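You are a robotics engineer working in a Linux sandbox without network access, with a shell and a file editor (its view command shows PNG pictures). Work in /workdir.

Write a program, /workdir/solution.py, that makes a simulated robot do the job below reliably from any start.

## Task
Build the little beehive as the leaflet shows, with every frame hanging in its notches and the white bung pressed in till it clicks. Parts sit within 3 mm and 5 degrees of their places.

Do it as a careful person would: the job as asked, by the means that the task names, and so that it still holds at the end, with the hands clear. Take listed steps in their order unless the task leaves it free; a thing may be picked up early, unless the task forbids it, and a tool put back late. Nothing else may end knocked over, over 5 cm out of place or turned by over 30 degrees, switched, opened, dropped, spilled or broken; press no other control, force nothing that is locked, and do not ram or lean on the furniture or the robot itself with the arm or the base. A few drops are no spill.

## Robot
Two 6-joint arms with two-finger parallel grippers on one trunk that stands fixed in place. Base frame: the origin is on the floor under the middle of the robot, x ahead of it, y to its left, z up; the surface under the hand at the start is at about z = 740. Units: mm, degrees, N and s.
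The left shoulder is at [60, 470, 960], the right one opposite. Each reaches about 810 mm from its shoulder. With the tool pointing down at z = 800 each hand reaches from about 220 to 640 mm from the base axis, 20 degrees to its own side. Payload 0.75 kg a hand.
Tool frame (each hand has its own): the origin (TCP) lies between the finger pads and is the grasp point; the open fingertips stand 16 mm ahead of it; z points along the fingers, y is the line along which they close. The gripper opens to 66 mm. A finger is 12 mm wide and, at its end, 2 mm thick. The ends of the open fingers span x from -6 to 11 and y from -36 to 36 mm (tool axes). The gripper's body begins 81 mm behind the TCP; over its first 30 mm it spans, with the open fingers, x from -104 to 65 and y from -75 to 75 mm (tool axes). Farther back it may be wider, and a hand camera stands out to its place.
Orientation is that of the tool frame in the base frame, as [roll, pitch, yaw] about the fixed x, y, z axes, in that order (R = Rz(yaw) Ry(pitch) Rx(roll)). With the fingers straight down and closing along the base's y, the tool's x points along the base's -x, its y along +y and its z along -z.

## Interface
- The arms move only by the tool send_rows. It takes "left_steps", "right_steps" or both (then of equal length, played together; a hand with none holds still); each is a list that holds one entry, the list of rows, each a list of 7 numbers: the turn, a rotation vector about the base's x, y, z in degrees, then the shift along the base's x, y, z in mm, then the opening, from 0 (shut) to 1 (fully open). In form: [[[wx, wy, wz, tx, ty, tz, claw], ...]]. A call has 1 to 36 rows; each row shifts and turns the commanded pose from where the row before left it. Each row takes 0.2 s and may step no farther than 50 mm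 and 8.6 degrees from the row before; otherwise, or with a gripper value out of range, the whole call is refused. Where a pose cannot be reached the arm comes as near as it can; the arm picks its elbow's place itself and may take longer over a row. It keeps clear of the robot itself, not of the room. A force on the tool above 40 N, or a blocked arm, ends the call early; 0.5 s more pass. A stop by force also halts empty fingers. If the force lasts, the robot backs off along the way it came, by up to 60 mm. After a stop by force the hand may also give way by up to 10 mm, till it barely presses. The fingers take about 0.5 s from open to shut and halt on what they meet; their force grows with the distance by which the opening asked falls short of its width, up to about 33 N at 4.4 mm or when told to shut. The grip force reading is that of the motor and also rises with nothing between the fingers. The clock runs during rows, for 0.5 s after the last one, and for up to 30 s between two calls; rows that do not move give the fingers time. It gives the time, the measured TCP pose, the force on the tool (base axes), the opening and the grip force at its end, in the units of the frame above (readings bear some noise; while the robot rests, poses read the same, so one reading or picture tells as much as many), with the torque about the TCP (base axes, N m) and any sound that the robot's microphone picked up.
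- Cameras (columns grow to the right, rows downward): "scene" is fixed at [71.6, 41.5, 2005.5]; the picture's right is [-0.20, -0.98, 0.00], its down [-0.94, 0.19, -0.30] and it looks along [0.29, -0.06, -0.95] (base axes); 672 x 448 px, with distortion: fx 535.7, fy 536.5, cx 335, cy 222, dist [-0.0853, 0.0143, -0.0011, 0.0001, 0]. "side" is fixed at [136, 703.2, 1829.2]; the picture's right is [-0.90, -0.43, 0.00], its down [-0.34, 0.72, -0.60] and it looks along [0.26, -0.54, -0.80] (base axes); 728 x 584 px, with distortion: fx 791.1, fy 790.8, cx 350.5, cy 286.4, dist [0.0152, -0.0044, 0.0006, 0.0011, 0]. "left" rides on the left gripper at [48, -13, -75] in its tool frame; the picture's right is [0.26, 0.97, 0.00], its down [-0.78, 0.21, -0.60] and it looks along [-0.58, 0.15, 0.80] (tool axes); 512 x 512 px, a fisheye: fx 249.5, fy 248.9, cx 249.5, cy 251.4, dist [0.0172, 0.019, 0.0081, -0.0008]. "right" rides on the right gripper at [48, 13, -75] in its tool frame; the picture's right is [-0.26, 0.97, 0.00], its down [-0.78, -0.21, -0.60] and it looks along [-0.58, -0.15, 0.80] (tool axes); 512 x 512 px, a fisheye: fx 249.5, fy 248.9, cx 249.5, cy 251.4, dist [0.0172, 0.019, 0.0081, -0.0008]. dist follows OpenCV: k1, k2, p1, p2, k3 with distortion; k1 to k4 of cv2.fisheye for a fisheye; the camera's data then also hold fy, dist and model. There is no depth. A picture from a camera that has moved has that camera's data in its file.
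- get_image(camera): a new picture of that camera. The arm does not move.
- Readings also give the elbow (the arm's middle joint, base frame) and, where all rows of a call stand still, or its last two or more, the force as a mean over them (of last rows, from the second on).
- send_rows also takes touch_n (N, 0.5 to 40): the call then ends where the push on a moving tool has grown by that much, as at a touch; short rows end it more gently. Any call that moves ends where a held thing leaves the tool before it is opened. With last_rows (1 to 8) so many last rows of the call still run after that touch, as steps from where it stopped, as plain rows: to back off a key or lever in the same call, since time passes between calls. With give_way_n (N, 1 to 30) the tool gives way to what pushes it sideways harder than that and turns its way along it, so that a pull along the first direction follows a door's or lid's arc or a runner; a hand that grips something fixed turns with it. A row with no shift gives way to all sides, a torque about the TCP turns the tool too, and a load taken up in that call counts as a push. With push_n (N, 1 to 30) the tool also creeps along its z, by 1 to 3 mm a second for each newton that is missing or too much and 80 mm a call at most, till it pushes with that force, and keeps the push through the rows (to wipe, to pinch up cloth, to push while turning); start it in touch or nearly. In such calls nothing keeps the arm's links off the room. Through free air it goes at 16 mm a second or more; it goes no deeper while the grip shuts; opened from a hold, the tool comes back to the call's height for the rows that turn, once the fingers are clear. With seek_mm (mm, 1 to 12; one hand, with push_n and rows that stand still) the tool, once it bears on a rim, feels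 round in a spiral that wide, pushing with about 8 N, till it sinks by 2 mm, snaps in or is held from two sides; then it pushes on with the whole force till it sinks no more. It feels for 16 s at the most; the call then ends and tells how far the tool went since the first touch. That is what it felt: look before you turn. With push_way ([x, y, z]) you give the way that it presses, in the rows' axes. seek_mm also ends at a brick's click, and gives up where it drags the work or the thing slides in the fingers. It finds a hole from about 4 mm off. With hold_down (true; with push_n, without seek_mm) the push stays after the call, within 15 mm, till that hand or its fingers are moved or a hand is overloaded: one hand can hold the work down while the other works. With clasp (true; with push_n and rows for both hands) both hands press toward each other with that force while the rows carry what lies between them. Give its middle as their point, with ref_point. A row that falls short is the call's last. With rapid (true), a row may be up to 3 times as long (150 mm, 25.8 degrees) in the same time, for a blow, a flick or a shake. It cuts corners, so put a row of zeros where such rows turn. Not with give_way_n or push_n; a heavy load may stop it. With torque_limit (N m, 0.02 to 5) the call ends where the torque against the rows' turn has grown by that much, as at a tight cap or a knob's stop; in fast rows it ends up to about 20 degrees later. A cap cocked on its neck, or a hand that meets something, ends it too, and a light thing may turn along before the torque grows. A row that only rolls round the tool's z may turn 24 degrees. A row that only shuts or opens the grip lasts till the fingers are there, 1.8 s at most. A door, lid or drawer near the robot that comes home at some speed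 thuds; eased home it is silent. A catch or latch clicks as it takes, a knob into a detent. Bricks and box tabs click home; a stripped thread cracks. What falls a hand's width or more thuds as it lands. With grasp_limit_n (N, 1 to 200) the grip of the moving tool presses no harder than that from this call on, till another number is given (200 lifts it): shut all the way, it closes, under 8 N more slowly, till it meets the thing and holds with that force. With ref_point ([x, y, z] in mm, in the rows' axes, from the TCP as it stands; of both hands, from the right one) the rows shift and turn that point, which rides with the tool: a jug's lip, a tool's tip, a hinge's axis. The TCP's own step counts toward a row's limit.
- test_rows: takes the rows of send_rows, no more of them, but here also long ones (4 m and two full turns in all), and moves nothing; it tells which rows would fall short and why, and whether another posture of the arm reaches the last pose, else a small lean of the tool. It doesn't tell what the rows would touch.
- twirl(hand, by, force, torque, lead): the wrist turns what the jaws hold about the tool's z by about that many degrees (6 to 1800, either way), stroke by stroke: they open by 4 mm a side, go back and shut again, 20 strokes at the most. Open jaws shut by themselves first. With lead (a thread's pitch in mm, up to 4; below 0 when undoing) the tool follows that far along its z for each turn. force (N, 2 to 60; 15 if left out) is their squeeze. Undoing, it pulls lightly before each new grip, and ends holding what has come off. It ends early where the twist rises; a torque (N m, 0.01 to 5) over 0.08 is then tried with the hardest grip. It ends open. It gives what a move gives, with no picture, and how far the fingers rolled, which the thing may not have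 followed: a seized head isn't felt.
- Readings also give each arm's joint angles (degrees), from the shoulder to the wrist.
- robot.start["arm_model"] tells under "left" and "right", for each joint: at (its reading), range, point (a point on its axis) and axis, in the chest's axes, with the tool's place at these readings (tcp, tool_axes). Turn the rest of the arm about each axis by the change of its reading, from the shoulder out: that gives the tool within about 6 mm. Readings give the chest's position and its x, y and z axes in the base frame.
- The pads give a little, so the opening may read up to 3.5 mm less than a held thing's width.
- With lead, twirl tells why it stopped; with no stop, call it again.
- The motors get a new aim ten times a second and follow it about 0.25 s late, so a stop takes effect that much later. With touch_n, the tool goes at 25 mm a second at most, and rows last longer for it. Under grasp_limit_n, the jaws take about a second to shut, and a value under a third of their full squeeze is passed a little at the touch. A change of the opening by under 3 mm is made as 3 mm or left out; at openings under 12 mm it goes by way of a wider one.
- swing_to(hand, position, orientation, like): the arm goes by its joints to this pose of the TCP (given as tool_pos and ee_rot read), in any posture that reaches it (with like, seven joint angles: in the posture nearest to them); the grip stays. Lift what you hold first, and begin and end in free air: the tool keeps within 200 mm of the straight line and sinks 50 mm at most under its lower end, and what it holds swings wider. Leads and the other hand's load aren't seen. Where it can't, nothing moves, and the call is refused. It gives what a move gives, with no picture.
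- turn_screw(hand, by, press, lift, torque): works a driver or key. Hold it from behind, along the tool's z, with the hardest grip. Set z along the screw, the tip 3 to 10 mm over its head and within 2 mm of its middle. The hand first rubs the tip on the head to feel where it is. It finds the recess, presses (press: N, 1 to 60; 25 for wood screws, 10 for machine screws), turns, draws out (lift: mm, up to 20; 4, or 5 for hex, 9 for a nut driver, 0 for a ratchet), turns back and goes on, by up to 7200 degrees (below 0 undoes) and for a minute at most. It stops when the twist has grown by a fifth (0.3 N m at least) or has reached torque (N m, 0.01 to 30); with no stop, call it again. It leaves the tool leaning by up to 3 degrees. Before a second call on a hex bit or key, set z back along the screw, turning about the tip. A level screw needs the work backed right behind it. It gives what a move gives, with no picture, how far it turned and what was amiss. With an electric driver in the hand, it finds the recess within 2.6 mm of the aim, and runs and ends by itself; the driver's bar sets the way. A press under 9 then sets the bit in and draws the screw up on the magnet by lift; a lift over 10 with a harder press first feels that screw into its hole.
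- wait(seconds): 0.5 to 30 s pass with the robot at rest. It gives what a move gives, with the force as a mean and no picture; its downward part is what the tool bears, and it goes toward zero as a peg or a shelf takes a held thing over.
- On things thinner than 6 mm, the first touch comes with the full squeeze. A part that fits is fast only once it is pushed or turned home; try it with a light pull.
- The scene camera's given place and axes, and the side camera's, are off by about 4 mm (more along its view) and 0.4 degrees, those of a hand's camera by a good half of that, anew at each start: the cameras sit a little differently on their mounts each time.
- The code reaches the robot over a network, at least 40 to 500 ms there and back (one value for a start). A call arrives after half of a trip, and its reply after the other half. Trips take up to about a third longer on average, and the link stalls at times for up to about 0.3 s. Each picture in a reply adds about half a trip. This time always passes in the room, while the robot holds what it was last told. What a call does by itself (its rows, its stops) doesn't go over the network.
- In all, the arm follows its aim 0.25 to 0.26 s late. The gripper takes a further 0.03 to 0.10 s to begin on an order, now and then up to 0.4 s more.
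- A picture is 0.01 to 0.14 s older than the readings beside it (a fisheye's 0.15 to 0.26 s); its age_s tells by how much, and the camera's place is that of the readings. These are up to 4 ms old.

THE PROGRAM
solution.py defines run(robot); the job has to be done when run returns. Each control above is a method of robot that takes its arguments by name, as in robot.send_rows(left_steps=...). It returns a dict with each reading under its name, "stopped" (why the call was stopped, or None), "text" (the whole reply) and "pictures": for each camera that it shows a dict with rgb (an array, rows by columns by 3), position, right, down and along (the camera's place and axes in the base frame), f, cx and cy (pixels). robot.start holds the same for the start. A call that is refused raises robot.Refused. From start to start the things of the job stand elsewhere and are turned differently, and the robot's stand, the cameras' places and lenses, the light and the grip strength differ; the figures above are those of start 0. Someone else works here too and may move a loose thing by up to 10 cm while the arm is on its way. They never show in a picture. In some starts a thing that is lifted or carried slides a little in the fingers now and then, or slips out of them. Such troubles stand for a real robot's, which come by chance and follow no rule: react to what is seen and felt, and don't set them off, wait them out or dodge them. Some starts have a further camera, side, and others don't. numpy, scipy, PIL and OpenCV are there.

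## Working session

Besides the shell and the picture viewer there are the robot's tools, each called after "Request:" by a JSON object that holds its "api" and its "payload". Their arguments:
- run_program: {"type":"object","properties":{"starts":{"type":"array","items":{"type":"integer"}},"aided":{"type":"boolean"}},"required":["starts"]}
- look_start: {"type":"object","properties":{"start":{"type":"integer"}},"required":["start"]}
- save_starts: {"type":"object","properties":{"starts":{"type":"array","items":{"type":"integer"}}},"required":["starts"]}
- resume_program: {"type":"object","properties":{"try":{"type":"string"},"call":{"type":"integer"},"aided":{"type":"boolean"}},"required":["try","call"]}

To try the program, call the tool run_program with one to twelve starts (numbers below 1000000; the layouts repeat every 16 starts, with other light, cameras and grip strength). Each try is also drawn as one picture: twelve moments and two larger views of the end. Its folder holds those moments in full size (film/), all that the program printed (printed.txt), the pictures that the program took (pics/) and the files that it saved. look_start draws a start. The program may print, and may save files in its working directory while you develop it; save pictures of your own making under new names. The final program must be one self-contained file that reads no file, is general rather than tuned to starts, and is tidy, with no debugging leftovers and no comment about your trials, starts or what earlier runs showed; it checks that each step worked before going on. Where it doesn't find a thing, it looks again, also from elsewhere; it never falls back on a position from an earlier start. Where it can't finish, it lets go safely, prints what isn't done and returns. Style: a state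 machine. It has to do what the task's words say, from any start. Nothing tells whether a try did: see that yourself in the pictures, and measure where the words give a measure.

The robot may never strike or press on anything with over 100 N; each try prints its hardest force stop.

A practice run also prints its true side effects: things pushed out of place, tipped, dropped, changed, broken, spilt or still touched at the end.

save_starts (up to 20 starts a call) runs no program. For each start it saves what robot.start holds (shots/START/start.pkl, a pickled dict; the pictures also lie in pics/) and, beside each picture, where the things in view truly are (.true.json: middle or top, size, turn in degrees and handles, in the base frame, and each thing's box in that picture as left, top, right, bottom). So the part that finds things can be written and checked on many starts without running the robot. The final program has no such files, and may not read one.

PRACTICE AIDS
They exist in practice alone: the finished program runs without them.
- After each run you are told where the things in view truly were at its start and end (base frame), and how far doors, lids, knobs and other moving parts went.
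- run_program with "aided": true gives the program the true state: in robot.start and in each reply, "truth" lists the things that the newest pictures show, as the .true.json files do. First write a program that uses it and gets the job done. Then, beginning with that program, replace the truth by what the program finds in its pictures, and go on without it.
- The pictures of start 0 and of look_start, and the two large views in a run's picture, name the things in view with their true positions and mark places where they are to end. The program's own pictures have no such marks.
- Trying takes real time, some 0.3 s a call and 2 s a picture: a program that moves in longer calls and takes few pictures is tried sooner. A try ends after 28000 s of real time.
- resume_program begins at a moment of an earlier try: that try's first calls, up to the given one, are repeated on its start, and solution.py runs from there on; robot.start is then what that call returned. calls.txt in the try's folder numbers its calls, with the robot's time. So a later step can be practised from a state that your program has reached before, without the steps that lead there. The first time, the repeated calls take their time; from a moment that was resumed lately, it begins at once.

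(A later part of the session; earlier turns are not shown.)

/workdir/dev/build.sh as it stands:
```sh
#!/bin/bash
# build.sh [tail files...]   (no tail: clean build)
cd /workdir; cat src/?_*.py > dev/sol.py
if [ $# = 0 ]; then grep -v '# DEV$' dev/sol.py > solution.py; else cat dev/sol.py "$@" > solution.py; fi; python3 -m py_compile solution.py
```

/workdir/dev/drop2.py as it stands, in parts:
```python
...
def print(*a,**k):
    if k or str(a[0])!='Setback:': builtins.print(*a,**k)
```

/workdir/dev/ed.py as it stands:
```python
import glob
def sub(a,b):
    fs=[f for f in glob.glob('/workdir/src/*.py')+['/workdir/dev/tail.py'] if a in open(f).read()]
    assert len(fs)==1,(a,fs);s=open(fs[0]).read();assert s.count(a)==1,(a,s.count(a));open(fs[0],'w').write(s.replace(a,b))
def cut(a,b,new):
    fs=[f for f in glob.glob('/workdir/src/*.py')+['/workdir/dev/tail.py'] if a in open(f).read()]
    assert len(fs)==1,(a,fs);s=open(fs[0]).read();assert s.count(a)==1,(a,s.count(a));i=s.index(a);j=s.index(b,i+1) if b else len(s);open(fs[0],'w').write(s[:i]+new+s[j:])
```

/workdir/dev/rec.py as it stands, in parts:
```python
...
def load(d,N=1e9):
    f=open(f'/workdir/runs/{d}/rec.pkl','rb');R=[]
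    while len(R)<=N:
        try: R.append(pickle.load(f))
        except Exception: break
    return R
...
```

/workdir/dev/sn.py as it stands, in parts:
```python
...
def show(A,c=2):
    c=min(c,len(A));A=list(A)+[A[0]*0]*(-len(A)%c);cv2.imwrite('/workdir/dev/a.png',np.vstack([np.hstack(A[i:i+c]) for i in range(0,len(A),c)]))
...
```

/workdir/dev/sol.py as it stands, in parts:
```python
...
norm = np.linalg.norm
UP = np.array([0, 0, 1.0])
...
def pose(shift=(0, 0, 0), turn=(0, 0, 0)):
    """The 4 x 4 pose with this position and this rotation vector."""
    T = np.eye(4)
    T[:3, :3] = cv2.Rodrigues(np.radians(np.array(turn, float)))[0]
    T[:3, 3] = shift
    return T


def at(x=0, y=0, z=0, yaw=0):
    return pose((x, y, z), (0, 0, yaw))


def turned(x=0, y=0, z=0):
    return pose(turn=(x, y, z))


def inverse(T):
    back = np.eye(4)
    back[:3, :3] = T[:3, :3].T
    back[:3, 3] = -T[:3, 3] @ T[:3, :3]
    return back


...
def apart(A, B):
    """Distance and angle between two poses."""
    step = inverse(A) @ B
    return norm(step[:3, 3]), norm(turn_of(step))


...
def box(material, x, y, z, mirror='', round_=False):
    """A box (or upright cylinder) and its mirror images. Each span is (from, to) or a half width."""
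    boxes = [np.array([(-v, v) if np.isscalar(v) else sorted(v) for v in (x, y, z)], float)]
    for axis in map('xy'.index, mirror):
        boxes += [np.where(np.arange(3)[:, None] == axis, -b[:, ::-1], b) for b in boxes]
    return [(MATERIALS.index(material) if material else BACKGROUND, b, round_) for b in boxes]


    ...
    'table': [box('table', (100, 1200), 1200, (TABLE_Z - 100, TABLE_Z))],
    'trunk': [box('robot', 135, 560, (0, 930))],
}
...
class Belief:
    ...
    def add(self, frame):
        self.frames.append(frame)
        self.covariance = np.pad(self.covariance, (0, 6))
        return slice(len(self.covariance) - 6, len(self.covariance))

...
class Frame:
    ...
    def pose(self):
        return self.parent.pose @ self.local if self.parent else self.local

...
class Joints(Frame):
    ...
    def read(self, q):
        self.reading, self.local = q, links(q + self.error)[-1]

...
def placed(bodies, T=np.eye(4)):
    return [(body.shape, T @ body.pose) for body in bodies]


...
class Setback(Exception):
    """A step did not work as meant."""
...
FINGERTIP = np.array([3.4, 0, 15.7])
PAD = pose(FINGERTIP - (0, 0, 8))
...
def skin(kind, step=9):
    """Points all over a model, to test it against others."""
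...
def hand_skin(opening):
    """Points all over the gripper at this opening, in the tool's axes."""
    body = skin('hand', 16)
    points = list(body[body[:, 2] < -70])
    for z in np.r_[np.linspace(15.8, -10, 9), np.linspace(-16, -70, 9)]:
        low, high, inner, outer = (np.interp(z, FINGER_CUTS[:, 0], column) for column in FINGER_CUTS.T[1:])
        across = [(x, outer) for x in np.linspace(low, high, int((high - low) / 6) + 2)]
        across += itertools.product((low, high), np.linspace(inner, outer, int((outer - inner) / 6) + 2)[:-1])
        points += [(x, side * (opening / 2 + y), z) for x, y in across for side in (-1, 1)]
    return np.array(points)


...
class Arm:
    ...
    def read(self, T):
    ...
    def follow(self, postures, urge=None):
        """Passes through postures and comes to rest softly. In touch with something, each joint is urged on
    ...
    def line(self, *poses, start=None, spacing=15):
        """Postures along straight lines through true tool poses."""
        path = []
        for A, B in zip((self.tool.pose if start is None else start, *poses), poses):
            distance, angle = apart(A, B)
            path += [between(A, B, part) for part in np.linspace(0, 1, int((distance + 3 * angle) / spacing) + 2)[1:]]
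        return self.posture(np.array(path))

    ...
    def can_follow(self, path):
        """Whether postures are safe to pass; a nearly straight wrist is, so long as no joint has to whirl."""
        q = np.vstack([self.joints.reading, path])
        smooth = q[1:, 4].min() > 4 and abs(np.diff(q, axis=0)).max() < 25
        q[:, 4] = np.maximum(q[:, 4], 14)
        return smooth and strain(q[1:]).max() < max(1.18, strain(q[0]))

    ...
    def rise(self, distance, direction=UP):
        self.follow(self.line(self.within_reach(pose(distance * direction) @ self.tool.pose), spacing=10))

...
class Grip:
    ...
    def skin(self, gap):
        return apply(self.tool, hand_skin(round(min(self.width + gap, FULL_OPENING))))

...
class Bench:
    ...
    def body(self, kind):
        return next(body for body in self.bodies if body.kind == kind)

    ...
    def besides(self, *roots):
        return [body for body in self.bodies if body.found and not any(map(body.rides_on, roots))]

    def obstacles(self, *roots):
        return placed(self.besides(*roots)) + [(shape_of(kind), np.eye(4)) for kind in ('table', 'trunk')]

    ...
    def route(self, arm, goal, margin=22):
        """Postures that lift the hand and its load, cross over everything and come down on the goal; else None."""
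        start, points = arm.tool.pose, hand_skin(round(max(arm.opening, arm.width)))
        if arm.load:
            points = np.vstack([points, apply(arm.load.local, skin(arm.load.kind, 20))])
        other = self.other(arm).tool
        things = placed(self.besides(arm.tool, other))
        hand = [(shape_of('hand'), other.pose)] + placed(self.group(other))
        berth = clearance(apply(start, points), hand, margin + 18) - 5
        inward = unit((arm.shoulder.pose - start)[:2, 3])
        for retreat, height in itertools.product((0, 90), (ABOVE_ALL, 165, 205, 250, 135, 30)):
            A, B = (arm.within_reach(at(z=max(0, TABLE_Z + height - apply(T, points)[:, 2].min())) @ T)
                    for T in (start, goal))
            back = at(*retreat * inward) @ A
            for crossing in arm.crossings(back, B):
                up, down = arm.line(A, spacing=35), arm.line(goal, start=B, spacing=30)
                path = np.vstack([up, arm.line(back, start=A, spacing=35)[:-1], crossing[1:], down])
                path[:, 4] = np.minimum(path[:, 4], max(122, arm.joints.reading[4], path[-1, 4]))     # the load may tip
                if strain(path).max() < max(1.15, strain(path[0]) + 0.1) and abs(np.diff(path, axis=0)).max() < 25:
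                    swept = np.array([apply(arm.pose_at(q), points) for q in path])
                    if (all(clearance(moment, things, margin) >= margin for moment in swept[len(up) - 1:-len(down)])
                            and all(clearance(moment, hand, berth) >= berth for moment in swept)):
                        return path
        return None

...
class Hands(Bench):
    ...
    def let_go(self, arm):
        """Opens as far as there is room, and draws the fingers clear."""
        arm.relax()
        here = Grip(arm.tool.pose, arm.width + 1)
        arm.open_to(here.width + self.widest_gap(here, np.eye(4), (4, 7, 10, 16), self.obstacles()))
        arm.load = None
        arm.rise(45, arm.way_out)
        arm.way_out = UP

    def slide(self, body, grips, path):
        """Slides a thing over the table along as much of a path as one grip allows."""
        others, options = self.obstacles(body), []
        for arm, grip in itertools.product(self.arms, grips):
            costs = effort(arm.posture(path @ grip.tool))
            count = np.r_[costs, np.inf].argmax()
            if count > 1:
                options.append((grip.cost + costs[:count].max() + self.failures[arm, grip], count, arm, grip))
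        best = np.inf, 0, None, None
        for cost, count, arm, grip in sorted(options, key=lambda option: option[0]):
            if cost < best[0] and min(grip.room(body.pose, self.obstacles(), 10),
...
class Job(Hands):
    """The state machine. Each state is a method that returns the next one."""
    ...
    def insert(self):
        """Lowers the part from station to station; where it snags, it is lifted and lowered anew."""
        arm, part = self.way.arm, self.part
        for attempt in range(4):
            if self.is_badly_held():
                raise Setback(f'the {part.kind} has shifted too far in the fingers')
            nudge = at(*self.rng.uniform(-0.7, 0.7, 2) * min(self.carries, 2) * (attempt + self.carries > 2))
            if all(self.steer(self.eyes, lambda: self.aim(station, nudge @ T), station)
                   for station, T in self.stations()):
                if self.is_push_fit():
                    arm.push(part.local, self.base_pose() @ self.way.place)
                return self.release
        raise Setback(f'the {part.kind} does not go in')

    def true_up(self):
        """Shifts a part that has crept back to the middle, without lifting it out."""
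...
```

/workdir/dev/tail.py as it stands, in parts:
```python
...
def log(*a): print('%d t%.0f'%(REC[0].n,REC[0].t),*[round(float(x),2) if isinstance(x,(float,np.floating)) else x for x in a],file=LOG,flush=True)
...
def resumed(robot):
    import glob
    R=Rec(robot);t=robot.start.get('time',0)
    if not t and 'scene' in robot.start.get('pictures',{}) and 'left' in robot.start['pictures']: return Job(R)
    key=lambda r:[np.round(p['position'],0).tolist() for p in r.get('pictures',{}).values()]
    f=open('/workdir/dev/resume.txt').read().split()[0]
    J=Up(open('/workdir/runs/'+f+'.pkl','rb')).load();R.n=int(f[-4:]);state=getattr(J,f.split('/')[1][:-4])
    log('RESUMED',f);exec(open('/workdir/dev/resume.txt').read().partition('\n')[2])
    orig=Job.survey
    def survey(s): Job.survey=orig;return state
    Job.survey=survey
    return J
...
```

```bash
cd /workdir/dev; export OMP_NUM_THREADS=1 OPENBLAS_NUM_THREADS=1; cat > /tmp/e.py <<'E'
import sys;sys.path.insert(0,'/workdir/dev')
from ed import *
sub('''    'trunk': [box('robot', 135, 560, (0, 930))],''','''    'trunk': [box('robot', 135, 560, (0, 930)), box('robot', 155, 560, (0, 905))],''')
sub('''        things = placed(self.besides(arm.tool, other))
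''','''        things = self.obstacles(arm.tool, other)
''')
sub('''    body = skin('hand', 16)
    points = list(body[body[:, 2] < -70])
''','''    body, camera = skin('hand', 16), skin('hand', 5)
    points = [*body[body[:, 2] < -70], *camera[(camera[:, 0] > 30) & (camera[:, 2] > -75)]]
''')
sub('''                return self.release
        raise Setback(f'the {part.kind} does not go in')
''','''                return self.release
            self.way = self.way._replace(slide=max(self.way.slide, min(self.way.slide + 5, self.seat.most_slide)))
        raise Setback(f'the {part.kind} does not go in')
''')
sub('''where it snags, it is lifted and lowered anew."""''','''where it snags, it is lifted and lowered anew, but less deep."""''')
E
python3 /tmp/e.py; ./build.sh dev/tail.py; cat > /tmp/q.py <<'E'
import sys;sys.path.insert(0,'/workdir/dev')
from sn import *
import glob
A=[]
for d in sorted(glob.glob('/workdir/runs/05[023]_*')):
    f=open(d+'/rec.pkl','rb');n=-1;H={'left':[],'right':[]}
    while 1:
        try: name,kw,r=pickle.load(f)
        except Exception: break
        n+=1
        if name!='send_rows' or isinstance(r,str): continue
        h=list(kw)[0][:-6];H[h].append((n,r[h+'_gripper_force'],np.array(r[h+'_tool_pos']),r[h+'_contact_force'][2]));L=H[h]
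        if len(L)>2 and L[-3][1]>8 and L[-2][1]<3: A.append((round(norm(L[-1][2]-L[-2][2]),1),L[-1][3],d[-12:],n))
print(len(A),sorted(A)[:8],sorted(a[1] for a in A)[:5])
show([cv2.resize(cv2.imread(f'/workdir/runs/047_start3/pics/{n}_right.png'),None,fx=1.1,fy=1.1) for n in (635,640)])
E
ls ../runs/047_start3/pics | grep -E "^6(3|4)" | grep png | tr '\n' ' '; python3 /tmp/q.py | sed 's/np.float64//g' | cut -c1-600
```

```text
633_right.png 634_scene.png 636_right.png 643_right.png 647_right.png 649_right.png 492 [((0.2), 0.6, '/053_start38', 370), ((0.4), -2.7, '/053_start40', 432), ((0.4), -1.1, '/052_start20', 939), ((0.6), -1.8, '/052_start26', 626), ((0.6), -1.8, '/052_start26', 790), ((0.7), -1.7, '/053_start35', 487), ((0.7), 0.4, '/052_start27', 1126), ((0.8), -5.0, '/052_start20', 779)] [-6.3, -5.3, -5.2, -5.2, -5.2][ WARN:0@1.929] global loadsave.cpp:275 findDecoder imread_('/workdir/runs/047_start3/pics/635_right.png'): can't open/read file: check file path/integrity
Traceback (most recent call last):
  File "/tmp/q.py", line 15, in <module>
    show([cv2.resize(cv2.imread(f'/workdir/runs/047_start3/pics/{n}_right.png'),None,fx=1.1,fy=1.1) for n in (635,640)])
          ~~~~~~~~~~^^^^^^^^^^^^^^^^^^^^^^^^^^^^^^^^^^^^^^^^^^^^^^^^^^^^^^^^^^^^^^^^^^^^^^^^^^^^^^^
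cv2.error: OpenCV(4.12.0) /io/opencv/modules/imgproc/src/resize.cpp:4208: error: (-215:Assertion failed) !ssize.empty() in function 'resize'
```

View /workdir/dev/a.png

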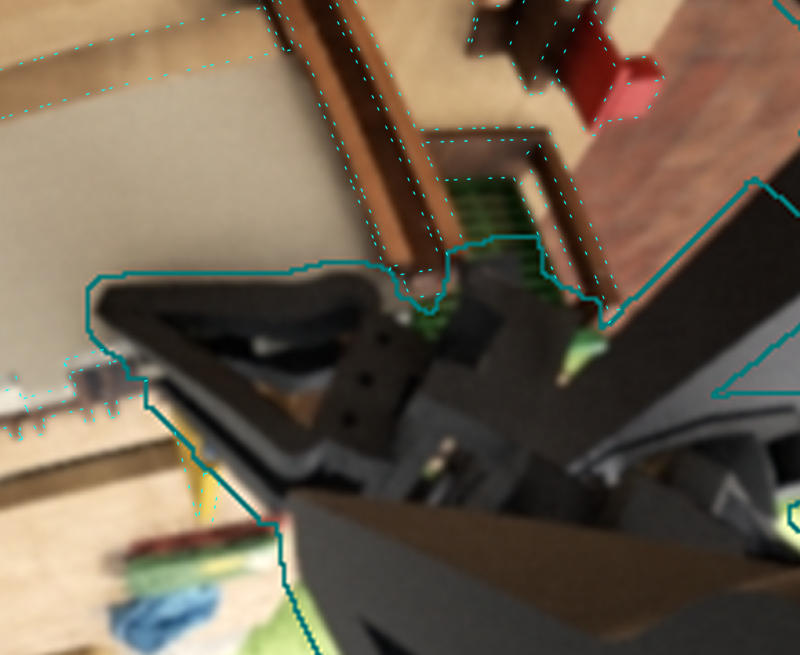

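```bash
cd /workdir/dev; export OMP_NUM_THREADS=1 OPENBLAS_NUM_THREADS=1; sed -i 's/sorted(A)\[:8\]/[a for a in sorted(A) if a[0]>8][:8]/; s/^show.*/show([cv2.resize(call("047_start3",n)[2]["pictures"]["right"]["rgb"][130:370,130:400,::-1],None,fx=1.8,fy=1.8) for n in (635,640)])/' /tmp/q.py;  python3 /tmp/q.py | sed 's/np.float64//g' | cut -c1-600
```

```text
492 [((39.4), -4.1, '050_start293', 295), ((39.4), 0.5, '/052_start24', 1133), ((40.0), -4.4, '050_start289', 258), ((40.0), 0.8, '050_start289', 554), ((40.0), 1.8, '050_start293', 109), ((40.3), 0.8, '/052_start24', 1000), ((40.6), -4.5, '050_start289', 591), ((40.6), 1.1, '050_start295', 724)] [-6.3, -5.3, -5.2, -5.2, -5.2]
```

View /workdir/dev/a.png

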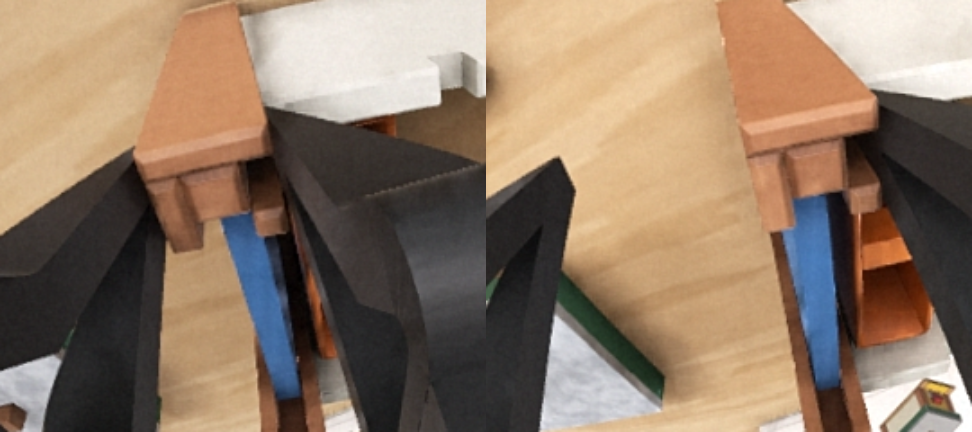

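```bash
cd /workdir/dev; cp ../runs/047_start3/m0635.pkl ../runs/047_start3/choose0635.pkl; cat > resume.txt <<'E'
047_start3/choose0635
def review(J):
    a=J.arms[1];T=a.tool.pose;J.let_go(a);Z=np.zeros(6);tip=pose(FINGERTIP)
    R=lambda **k:T@tip@turned(**k)@inverse(tip)
    for name,poses in (('down',[T]),('twist',[T,R(z=12),R(z=-12),T]),('pitch',[T,R(y=8),R(y=-8),T]),('roll',[T,R(x=7),R(x=-7),T]),('press',[T,at(z=-6)@T]),('shake',[T,T@at(10),T@at(-10),T])):
        d=apart(T,a.tool.pose)[0];log('rose',d,a.force,'next',name)
        if d>35: break
        a.follow(a.line(*poses,spacing=12),Z);log(' after',name,a.force,apart(T,a.tool.pose));a.rise(45)
    log('rose',apart(T,a.tool.pose)[0],a.force)
    if apart(T,a.tool.pose)[0]<35: a.follow(a.line(T),Z)
    raise RuntimeError('done')
Job.review=review
E
```

```text
(no output)
```

Request:
{"api": "resume_program", "payload": {"try": "047_start3", "call": 635}}

```text
start 3: the program ran to its end; ended at 1290 s after 11 calls; force stops 0; side effects: hv floor is still touched; picture: runs/054_start3/film.png
truly, at the start (base frame, mm): hive floor middle [489.0, -54.0, 809.0], turned -85.0 degrees; notched side wall middle [531.0, 281.0, 798.0], turned -90.0 degrees; notched side wall middle [583.0, 281.0, 798.0], turned -90.0 degrees; end wall middle [479.0, 213.0, 798.0], turned -90.0 degrees; entrance wall middle [475.0, 349.0, 798.0], turned -90.0 degrees; wax frame middle [331.0, 352.0, 808.0], turned -78.0 degrees; wax frame middle [341.0, 309.0, 808.0], turned -78.0 degrees; wax frame middle [350.0, 267.0, 808.0], turned -78.0 degrees; wax frame middle [360.0, 224.0, 808.0], turned -78.0 degrees; queen excluder middle [369.0, 181.0, 802.0], turned -78.0 degrees; candy feeder middle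 [325.0, -167.0, 782.0], turned 128.0 degrees; entrance gate middle [281.0, 57.0, 770.0], turned -68.0 degrees; crown board middle [312.0, -415.0, 751.0], turned -80.0 degrees; hive roof middle [512.0, -428.0, 768.0], turned 90.0 degrees; feed hole bung middle [298.0, -258.0, 750.0], turned -82.0 degrees; frame cradle middle [350.0, 267.0, 791.0], turned -78.0 degrees
truly, at the end (base frame, mm): hive floor middle [439.0, -1.0, 838.0], turned -103.0 degrees; notched side wall middle [495.0, -36.0, 832.0], turned -103.0 degrees; notched side wall middle [373.0, -7.0, 834.0], turned -103.0 degrees; end wall middle [410.0, -125.0, 840.0], turned -13.0 degrees; entrance wall middle [460.0, 87.0, 825.0], turned 167.0 degrees; wax frame middle [329.0, 361.0, 808.0], turned -78.0 degrees; wax frame middle [338.0, 318.0, 808.0], turned -78.0 degrees; wax frame middle [347.0, 275.0, 808.0], turned -78.0 degrees; wax frame middle [357.0, 232.0, 808.0], turned -78.0 degrees; queen excluder middle [450.0, 53.0, 834.0], turned -99.0 degrees; candy feeder middle [420.0, -96.0, 830.0], turned 77.0 degrees; entrance gate middle [462.0, 98.0, 800.0], turned 167.0 degrees; crown board middle [312.0, -415.0, 751.0], turned -80.0 degrees; hive roof middle [512.0, -428.0, 768.0], turned 90.0 degrees; feed hole bung middle [298.0, -258.0, 750.0], turned -82.0 degrees; small parts block middle [300.0, 37.0, 753.0], turned -69.0 degrees
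```

```bash
cd /workdir/dev; head -12 ../runs/054_start3/log.txt | cut -c1-150; sed -i 's/if d>35: break/if d>38 and a.force[2]>-6.5: break/; s/if apart(T,a.tool.pose)\[0\]<35/if a.force[2]<-6.5/; s/;a.rise(45)$/;a.follow(a.line(at(z=45)@T,spacing=10),Z)/' resume.txt
```

```text
635 t0 RESUMED 047_start3/choose0635
635 t0 == survey excluder 
635 t0 == choose excluder 
638 t1261 rose 26.74 [  5.1   6.7 -11.1] next down
639 t1264  after down [-6.6 -9.9  0.5] (np.float64(1.2353733822381487), np.float64(0.2573203814382606))
640 t1267 rose 28.96 [ -2.8  -2.5 -13.0] next twist
641 t1272  after twist [ 2.3  7.6 -1.9] (np.float64(4.242575113162057), np.float64(1.0500302366207825))
642 t1275 rose 31.49 [ -2.6  -2.7 -13.0] next pitch
643 t1280  after pitch [-3.2 -6.0 -4.6] (np.float64(1.321387585730889), np.float64(1.0838374917392715))
644 t1283 rose 29.86 [  0.5   1.6 -12.9] next roll
645 t1287  after roll [-3.0 -6.6  3.1] (np.float64(7.119469188413802), np.float64(0.9829663768810062))
646 t1290 rose 38.61 [ -1.4  -2.5 -12.4] next press
```

Request:
{"api": "resume_program", "payload": {"try": "047_start3", "call": 635}}

```text
start 3: the program ran to its end; ended at 1290 s after 11 calls; force stops 0; side effects: none; picture: runs/055_start3/film.png
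truly, at the start (base frame, mm): hive floor middle [489.0, -54.0, 809.0], turned -85.0 degrees; notched side wall middle [531.0, 281.0, 798.0], turned -90.0 degrees; notched side wall middle [583.0, 281.0, 798.0], turned -90.0 degrees; end wall middle [479.0, 213.0, 798.0], turned -90.0 degrees; entrance wall middle [475.0, 349.0, 798.0], turned -90.0 degrees; wax frame middle [331.0, 352.0, 808.0], turned -78.0 degrees; wax frame middle [341.0, 309.0, 808.0], turned -78.0 degrees; wax frame middle [350.0, 267.0, 808.0], turned -78.0 degrees; wax frame middle [360.0, 224.0, 808.0], turned -78.0 degrees; queen excluder middle [369.0, 181.0, 802.0], turned -78.0 degrees; candy feeder middle [325.0, -167.0, 782.0], turned 128.0 degrees; entrance gate middle [281.0, 57.0, 770.0], turned -68.0 degrees; crown board middle [312.0, -415.0, 751.0], turned -80.0 degrees; hive roof middle [512.0, -428.0, 768.0], turned 90.0 degrees; feed hole bung middle [298.0, -258.0, 750.0], turned -82.0 degrees; frame cradle middle [350.0, 267.0, 791.0], turned -78.0 degrees
truly, at the end (base frame, mm): hive floor middle [441.0, 3.0, 809.0], turned -103.0 degrees; notched side wall middle [497.0, -32.0, 802.0], turned -103.0 degrees; notched side wall middle [376.0, -3.0, 802.0], turned -103.0 degrees; end wall middle [412.0, -122.0, 802.0], turned -13.0 degrees; entrance wall middle [462.0, 91.0, 802.0], turned 167.0 degrees; wax frame middle [329.0, 360.0, 808.0], turned -79.0 degrees; wax frame middle [337.0, 317.0, 808.0], turned -79.0 degrees; wax frame middle [345.0, 274.0, 808.0], turned -79.0 degrees; wax frame middle [354.0, 231.0, 808.0], turned -79.0 degrees; queen excluder middle [452.0, 57.0, 809.0], turned -100.0 degrees; candy feeder middle [423.0, -91.0, 794.0], turned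 77.0 degrees; entrance gate middle [466.0, 104.0, 778.0], turned 167.0 degrees; crown board middle [312.0, -415.0, 751.0], turned -80.0 degrees; hive roof middle [512.0, -428.0, 768.0], turned 90.0 degrees; feed hole bung middle [298.0, -258.0, 750.0], turned -82.0 degrees; small parts block middle [301.0, 36.0, 753.0], turned -68.0 degrees
```

```bash
cd /workdir/dev; grep -E "rose|after|TROU" ../runs/055_start3/log.txt | sed 's/np.float64//g' | cut -c1-110
```

```text
638 t1262 rose 26.99 [  1.4   2.4 -12.6] next down
639 t1264  after down [ -7.3 -11.4   1.3] ((1.0921249277516012), (0.38564186291979186))
640 t1267 rose 27.79 [ -0.3  -0.1 -12.9] next twist
641 t1272  after twist [3.8 2.4 0.7] ((0.7286211442011037), (2.233865333938641))
642 t1275 rose 28.93 [ -1.6  -2.1 -13.5] next pitch
643 t1280  after pitch [-2.2 -5.8 -2.5] ((4.583103290579045), (0.5605804575390956))
644 t1283 rose 28.19 [ -1.4  -1.4 -14.6] next roll
645 t1287  after roll [-0.3 -1.4  1.3] ((1.1839836360276768), (0.11356759673413169))
646 t1290 rose 45.77 [ 2.7  4.3 -1.1] next press
646 t1290 rose 45.77 [ 2.7  4.3 -1.1]
```

```bash
cd /workdir/dev; cat > /tmp/e.py <<'E'
import sys;sys.path.insert(0,'/workdir/dev')
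from ed import *
sub('''        arm.rise(45, arm.way_out)
        arm.way_out = UP
''','''        arm.rise(45, arm.way_out)
        self.rock_free(arm, here.tool)
        arm.way_out = UP

    def rock_free(self, arm, start):
        """A hand that is weighed down on its way out has something caught on a finger: it goes back and rocks."""
        for angle in (8, 10, 12, 14, 14):
            if arm.force[2] < -8 and apart(start, arm.tool.pose)[0] < 37:
                rocking = [start @ PAD @ turned(x=roll) @ inverse(PAD) for roll in (0, angle, -angle, 0)]
                path = arm.line(*rocking, pose(45 * arm.way_out) @ start, spacing=12)
                if arm.can_follow(path):
                    arm.follow(path, np.zeros(6))
''')
E
python3 /tmp/e.py; ./build.sh dev/tail.py; cat > resume.txt <<'E'
047_start3/choose0635
def review(J):
    a=J.arms[1];T=a.tool.pose;J.let_go(a)
    log('rose',apart(T,a.tool.pose)[0],a.force)
    raise RuntimeError('done')
Job.review=review
E
```

```text
(no output)
```

Request:
{"api": "resume_program", "payload": {"try": "047_start3", "call": 635}}

```text
start 3: the program ran to its end; ended at 1267 s after 4 calls; force stops 0; side effects: none; picture: runs/056_start3/film.png
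truly, at the start (base frame, mm): hive floor middle [489.0, -54.0, 809.0], turned -85.0 degrees; notched side wall middle [531.0, 281.0, 798.0], turned -90.0 degrees; notched side wall middle [583.0, 281.0, 798.0], turned -90.0 degrees; end wall middle [479.0, 213.0, 798.0], turned -90.0 degrees; entrance wall middle [475.0, 349.0, 798.0], turned -90.0 degrees; wax frame middle [331.0, 352.0, 808.0], turned -78.0 degrees; wax frame middle [341.0, 309.0, 808.0], turned -78.0 degrees; wax frame middle [350.0, 267.0, 808.0], turned -78.0 degrees; wax frame middle [360.0, 224.0, 808.0], turned -78.0 degrees; queen excluder middle [369.0, 181.0, 802.0], turned -78.0 degrees; candy feeder middle [325.0, -167.0, 782.0], turned 128.0 degrees; entrance gate middle [281.0, 57.0, 770.0], turned -68.0 degrees; crown board middle [312.0, -415.0, 751.0], turned -80.0 degrees; hive roof middle [512.0, -428.0, 768.0], turned 90.0 degrees; feed hole bung middle [298.0, -258.0, 750.0], turned -82.0 degrees; frame cradle middle [350.0, 267.0, 791.0], turned -78.0 degrees
truly, at the end (base frame, mm): hive floor middle [442.0, 1.0, 809.0], turned -104.0 degrees; notched side wall middle [498.0, -34.0, 802.0], turned -104.0 degrees; notched side wall middle [377.0, -4.0, 802.0], turned -104.0 degrees; end wall middle [413.0, -123.0, 802.0], turned -14.0 degrees; entrance wall middle [464.0, 89.0, 802.0], turned 166.0 degrees; wax frame middle [331.0, 352.0, 808.0], turned -78.0 degrees; wax frame middle [341.0, 309.0, 808.0], turned -78.0 degrees; wax frame middle [350.0, 267.0, 808.0], turned -78.0 degrees; wax frame middle [360.0, 224.0, 808.0], turned -78.0 degrees; queen excluder middle [454.0, 55.0, 809.0], turned -101.0 degrees; candy feeder middle [423.0, -94.0, 794.0], turned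 76.0 degrees; entrance gate middle [468.0, 102.0, 778.0], turned 166.0 degrees; crown board middle [312.0, -415.0, 751.0], turned -80.0 degrees; hive roof middle [512.0, -428.0, 768.0], turned 90.0 degrees; feed hole bung middle [298.0, -258.0, 750.0], turned -82.0 degrees; small parts block middle [302.0, 36.0, 753.0], turned -68.0 degrees
```

```bash
cd /workdir/dev; grep -E "rose|after|TROU" ../runs/056_start3/log.txt | sed 's/np.float64//g' | cut -c1-110
```

```text
639 t1267 rose 46.15 [-1.8 -3.7 -3.7]
```

```bash
cd /workdir/dev; rm -f resume.txt; export OMP_NUM_THREADS=1 OPENBLAS_NUM_THREADS=1; for r in ../runs/05[02]_*; do echo -n "$(grep -c "snap\|click" $r/log.txt)/$(grep -c '== press' $r/log.txt) "; done; echo; grep -h ">>" ../runs/050_*/log.txt | sed 's/.*>> //' | cut -c1-110 | sed 's/[0-9]\+/N/g' | sort | uniq -c; timeout 570 python3 sim.py 0 1 2 3 4 5 6 7 8 9 10 11 12 13 14 15 2>&1 | sed "s/'press:bung:hand-bung': -[0-9]//" | grep -v "HITS {}" | cut -c1-300
```

```text
1/1 1/1 1/1 1/1 1/1 1/1 1/1 1/1 1/1 1/1 1/1 1/1 1/1 1/1 1/1 1/1 1/1 1/1 
     12 {'heard': 'snap'}
      2 {'stopped': 'stopped in row N (left hand): the held thing left the tool; the commanded pose is now the measure
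      1 {'stopped': 'stopped in row N (right hand): the held thing left the tool; the commanded pose is now the measur
0: 14 done t946 cpu56 SET_ASIDE
1: 14 done t838 cpu46 DRAW_NEAR
2: 14 done t992 cpu69 SET_ASIDE DRAW_NEAR
3: 14 done t774 cpu37 
4: 14 done t833 cpu44 
5: 14 done t869 cpu43 
6: 14 done t846 cpu42 
7: 14 done t1010 cpu57 SET_ASIDE DRAW_NEAR
8: 14 done t857 cpu44 
9: 14 done t883 cpu40 DRAW_NEAR
10: 14 done t811 cpu38 
11: 14 done t874 cpu45 
12: 14 done t926 cpu191 SET_ASIDE
13: 14 done t833 cpu40 DRAW_NEAR
14: 14 done t924 cpu49 SET_ASIDE
15: 14 done t926 cpu68 
```

```bash
cd /workdir; cat src/?_*.py | grep -v '# DEV$' > /tmp/clean.py; awk 'length>120{print FILENAME": "FNR": "length}' src/*.py; python3 - <<'E'
import ast,re,collections
s=open('/tmp/clean.py').read();t=ast.parse(s)
words=collections.Counter(re.findall(r'\w+',s))
names=set()
for n in ast.walk(t):
    if isinstance(n,(ast.FunctionDef,ast.ClassDef)): names.add(n.name)
    elif isinstance(n,ast.Name) and isinstance(n.ctx,ast.Store): names.add(n.id)
    elif isinstance(n,ast.Attribute) and isinstance(n.ctx,ast.Store): names.add(n.attr)
    elif isinstance(n,ast.alias): names.add((n.asname or n.name).split('.')[0])
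print('once:',[n for n in names if words[n]<2])
for f in ast.walk(t):
    if isinstance(f,ast.FunctionDef):
        st={n.id for n in ast.walk(f) if isinstance(n,ast.Name) and isinstance(n.ctx,ast.Store)}|{a.arg for a in f.args.args}
        ld={n.id for n in ast.walk(f) if isinstance(n,ast.Name) and isinstance(n.ctx,ast.Load)}
        u=st-ld-{'_','self'}
        if u: print(f.name,u)
loads={n.attr for n in ast.walk(t) if isinstance(n,ast.Attribute) and isinstance(n.ctx,ast.Load)}
print('attrs never read',{n.attr for n in ast.walk(t) if isinstance(n,ast.Attribute) and isinstance(n.ctx,ast.Store)}-loads)
print(re.findall(r'.*(?:dev_|open\(|pickle|truth|trial run|start \d).*',s))
E
```

```text
once: ['__dict__']
attrs never read {'__dict__'}
[]
```

```bash
cd /workdir; ls; ls dev dev/bak; cat dev/build.sh; wc src/*.py
```

```text
__pycache__
dev
pics
runs
shots
solution.py
src
start0
dev:
a.png
b.png
b1.py
b2.py
ba.pkl
bak
bg.py
bi.py
bu.py
build.sh
bw.py
c1.py
chaos.py
chaos2.py
ck.py
co.npy
co.py
co2.py
cq.py
d1.py
d2.py
d3.py
d4.py
dr.py
dr0.py
dr2.py
dr3.py
dr4.py
dr5.py
drop2.py
drops
drops.py
e1.py
e2.py
e3.py
e4.py
e5.py
e6.py
ed.py
ev
f1.py
f2.py
f50.txt
fin.py
fin2.py
fit0.py
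fr.py
fr2.py
fr3.py
g1.py
g2.py
g3.py
g4.py
geo0.py
gl
hang.py
hull.npy
jl
k1.py
k2.py
kin.py
l1.py
lat.py
lat2.py
lg
lk
log.txt
m0.png
m1.png
m2.py
mk.py
mo.png
mo.py
mod0.py
mont.py
mot0.py
mv.py
of.py
of2.py
of3.py
ov.py
p1.py
p2.py
params.json
pk.py
pl.py
plot.py
probe.py
q1.py
q2.py
r1.py
r10.py
r2.py
r3.py
r4.py
r5.py
r6.py
r7.py
r8.py
r9.py
rc.py
rec.py
rp.py
rs
rt.py
rw.py
sh.py
sim.py
sl.py
slice.py
sm.py
sn.py
sol.py
sp.py
st.py
st2.py
stress.py
stress2.py
t.py
t1.py
t2.py
t3.py
t4.py
t5.py
t6.py
tab.py
tail.py
tr.py
tr2.py
tu.py
tu2.py
v.py
w1.py
w2.py
w3.py
w4.py
w5.py
w6.py
z.py
zoom.py

dev/bak:
solution_043.py
src_043
src_050
src_052
src_wip
src_wip2
src_wip3
#!/bin/bash
# build.sh [tail files...]   (no tail: clean build)
cd /workdir; cat src/?_*.py > dev/sol.py
if [ $# = 0 ]; then grep -v '# DEV$' dev/sol.py > solution.py; else cat dev/sol.py "$@" > solution.py; fi; python3 -m py_compile solution.py
    89    351   2351 src/a_base.py
   197   1369  10791 src/b_kit.py
   165    897   7119 src/c_belief.py
   314   2026  17536 src/d_sight.py
   285   1949  17874 src/e_find.py
   276   1912  15288 src/f_arm.py
   229   1738  12841 src/g_grips.py
   172    993   8841 src/h_plan.py
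   356   2080  19671 src/i_bench.py
   190   1197  10016 src/j_hands.py
   505   2829  26921 src/k_job.py
  2778  17341 149249 total
```

```bash
cd /workdir; cp -r src dev/bak/src_056; cd dev && ./build.sh; cd ..; cp solution.py dev/bak/solution_056.py; wc solution.py; grep -n "DEV\|open(\|np.load\|pickle\|imwrite\|truth" solution.py | head; grep -n "print(" solution.py
```

```text
  2765  17275 148628 solution.py
2298:                print('Setback:', trouble)
2302:        print('Not fitted: ' + ', '.join(missing) if missing else 'The hive is built.')
```

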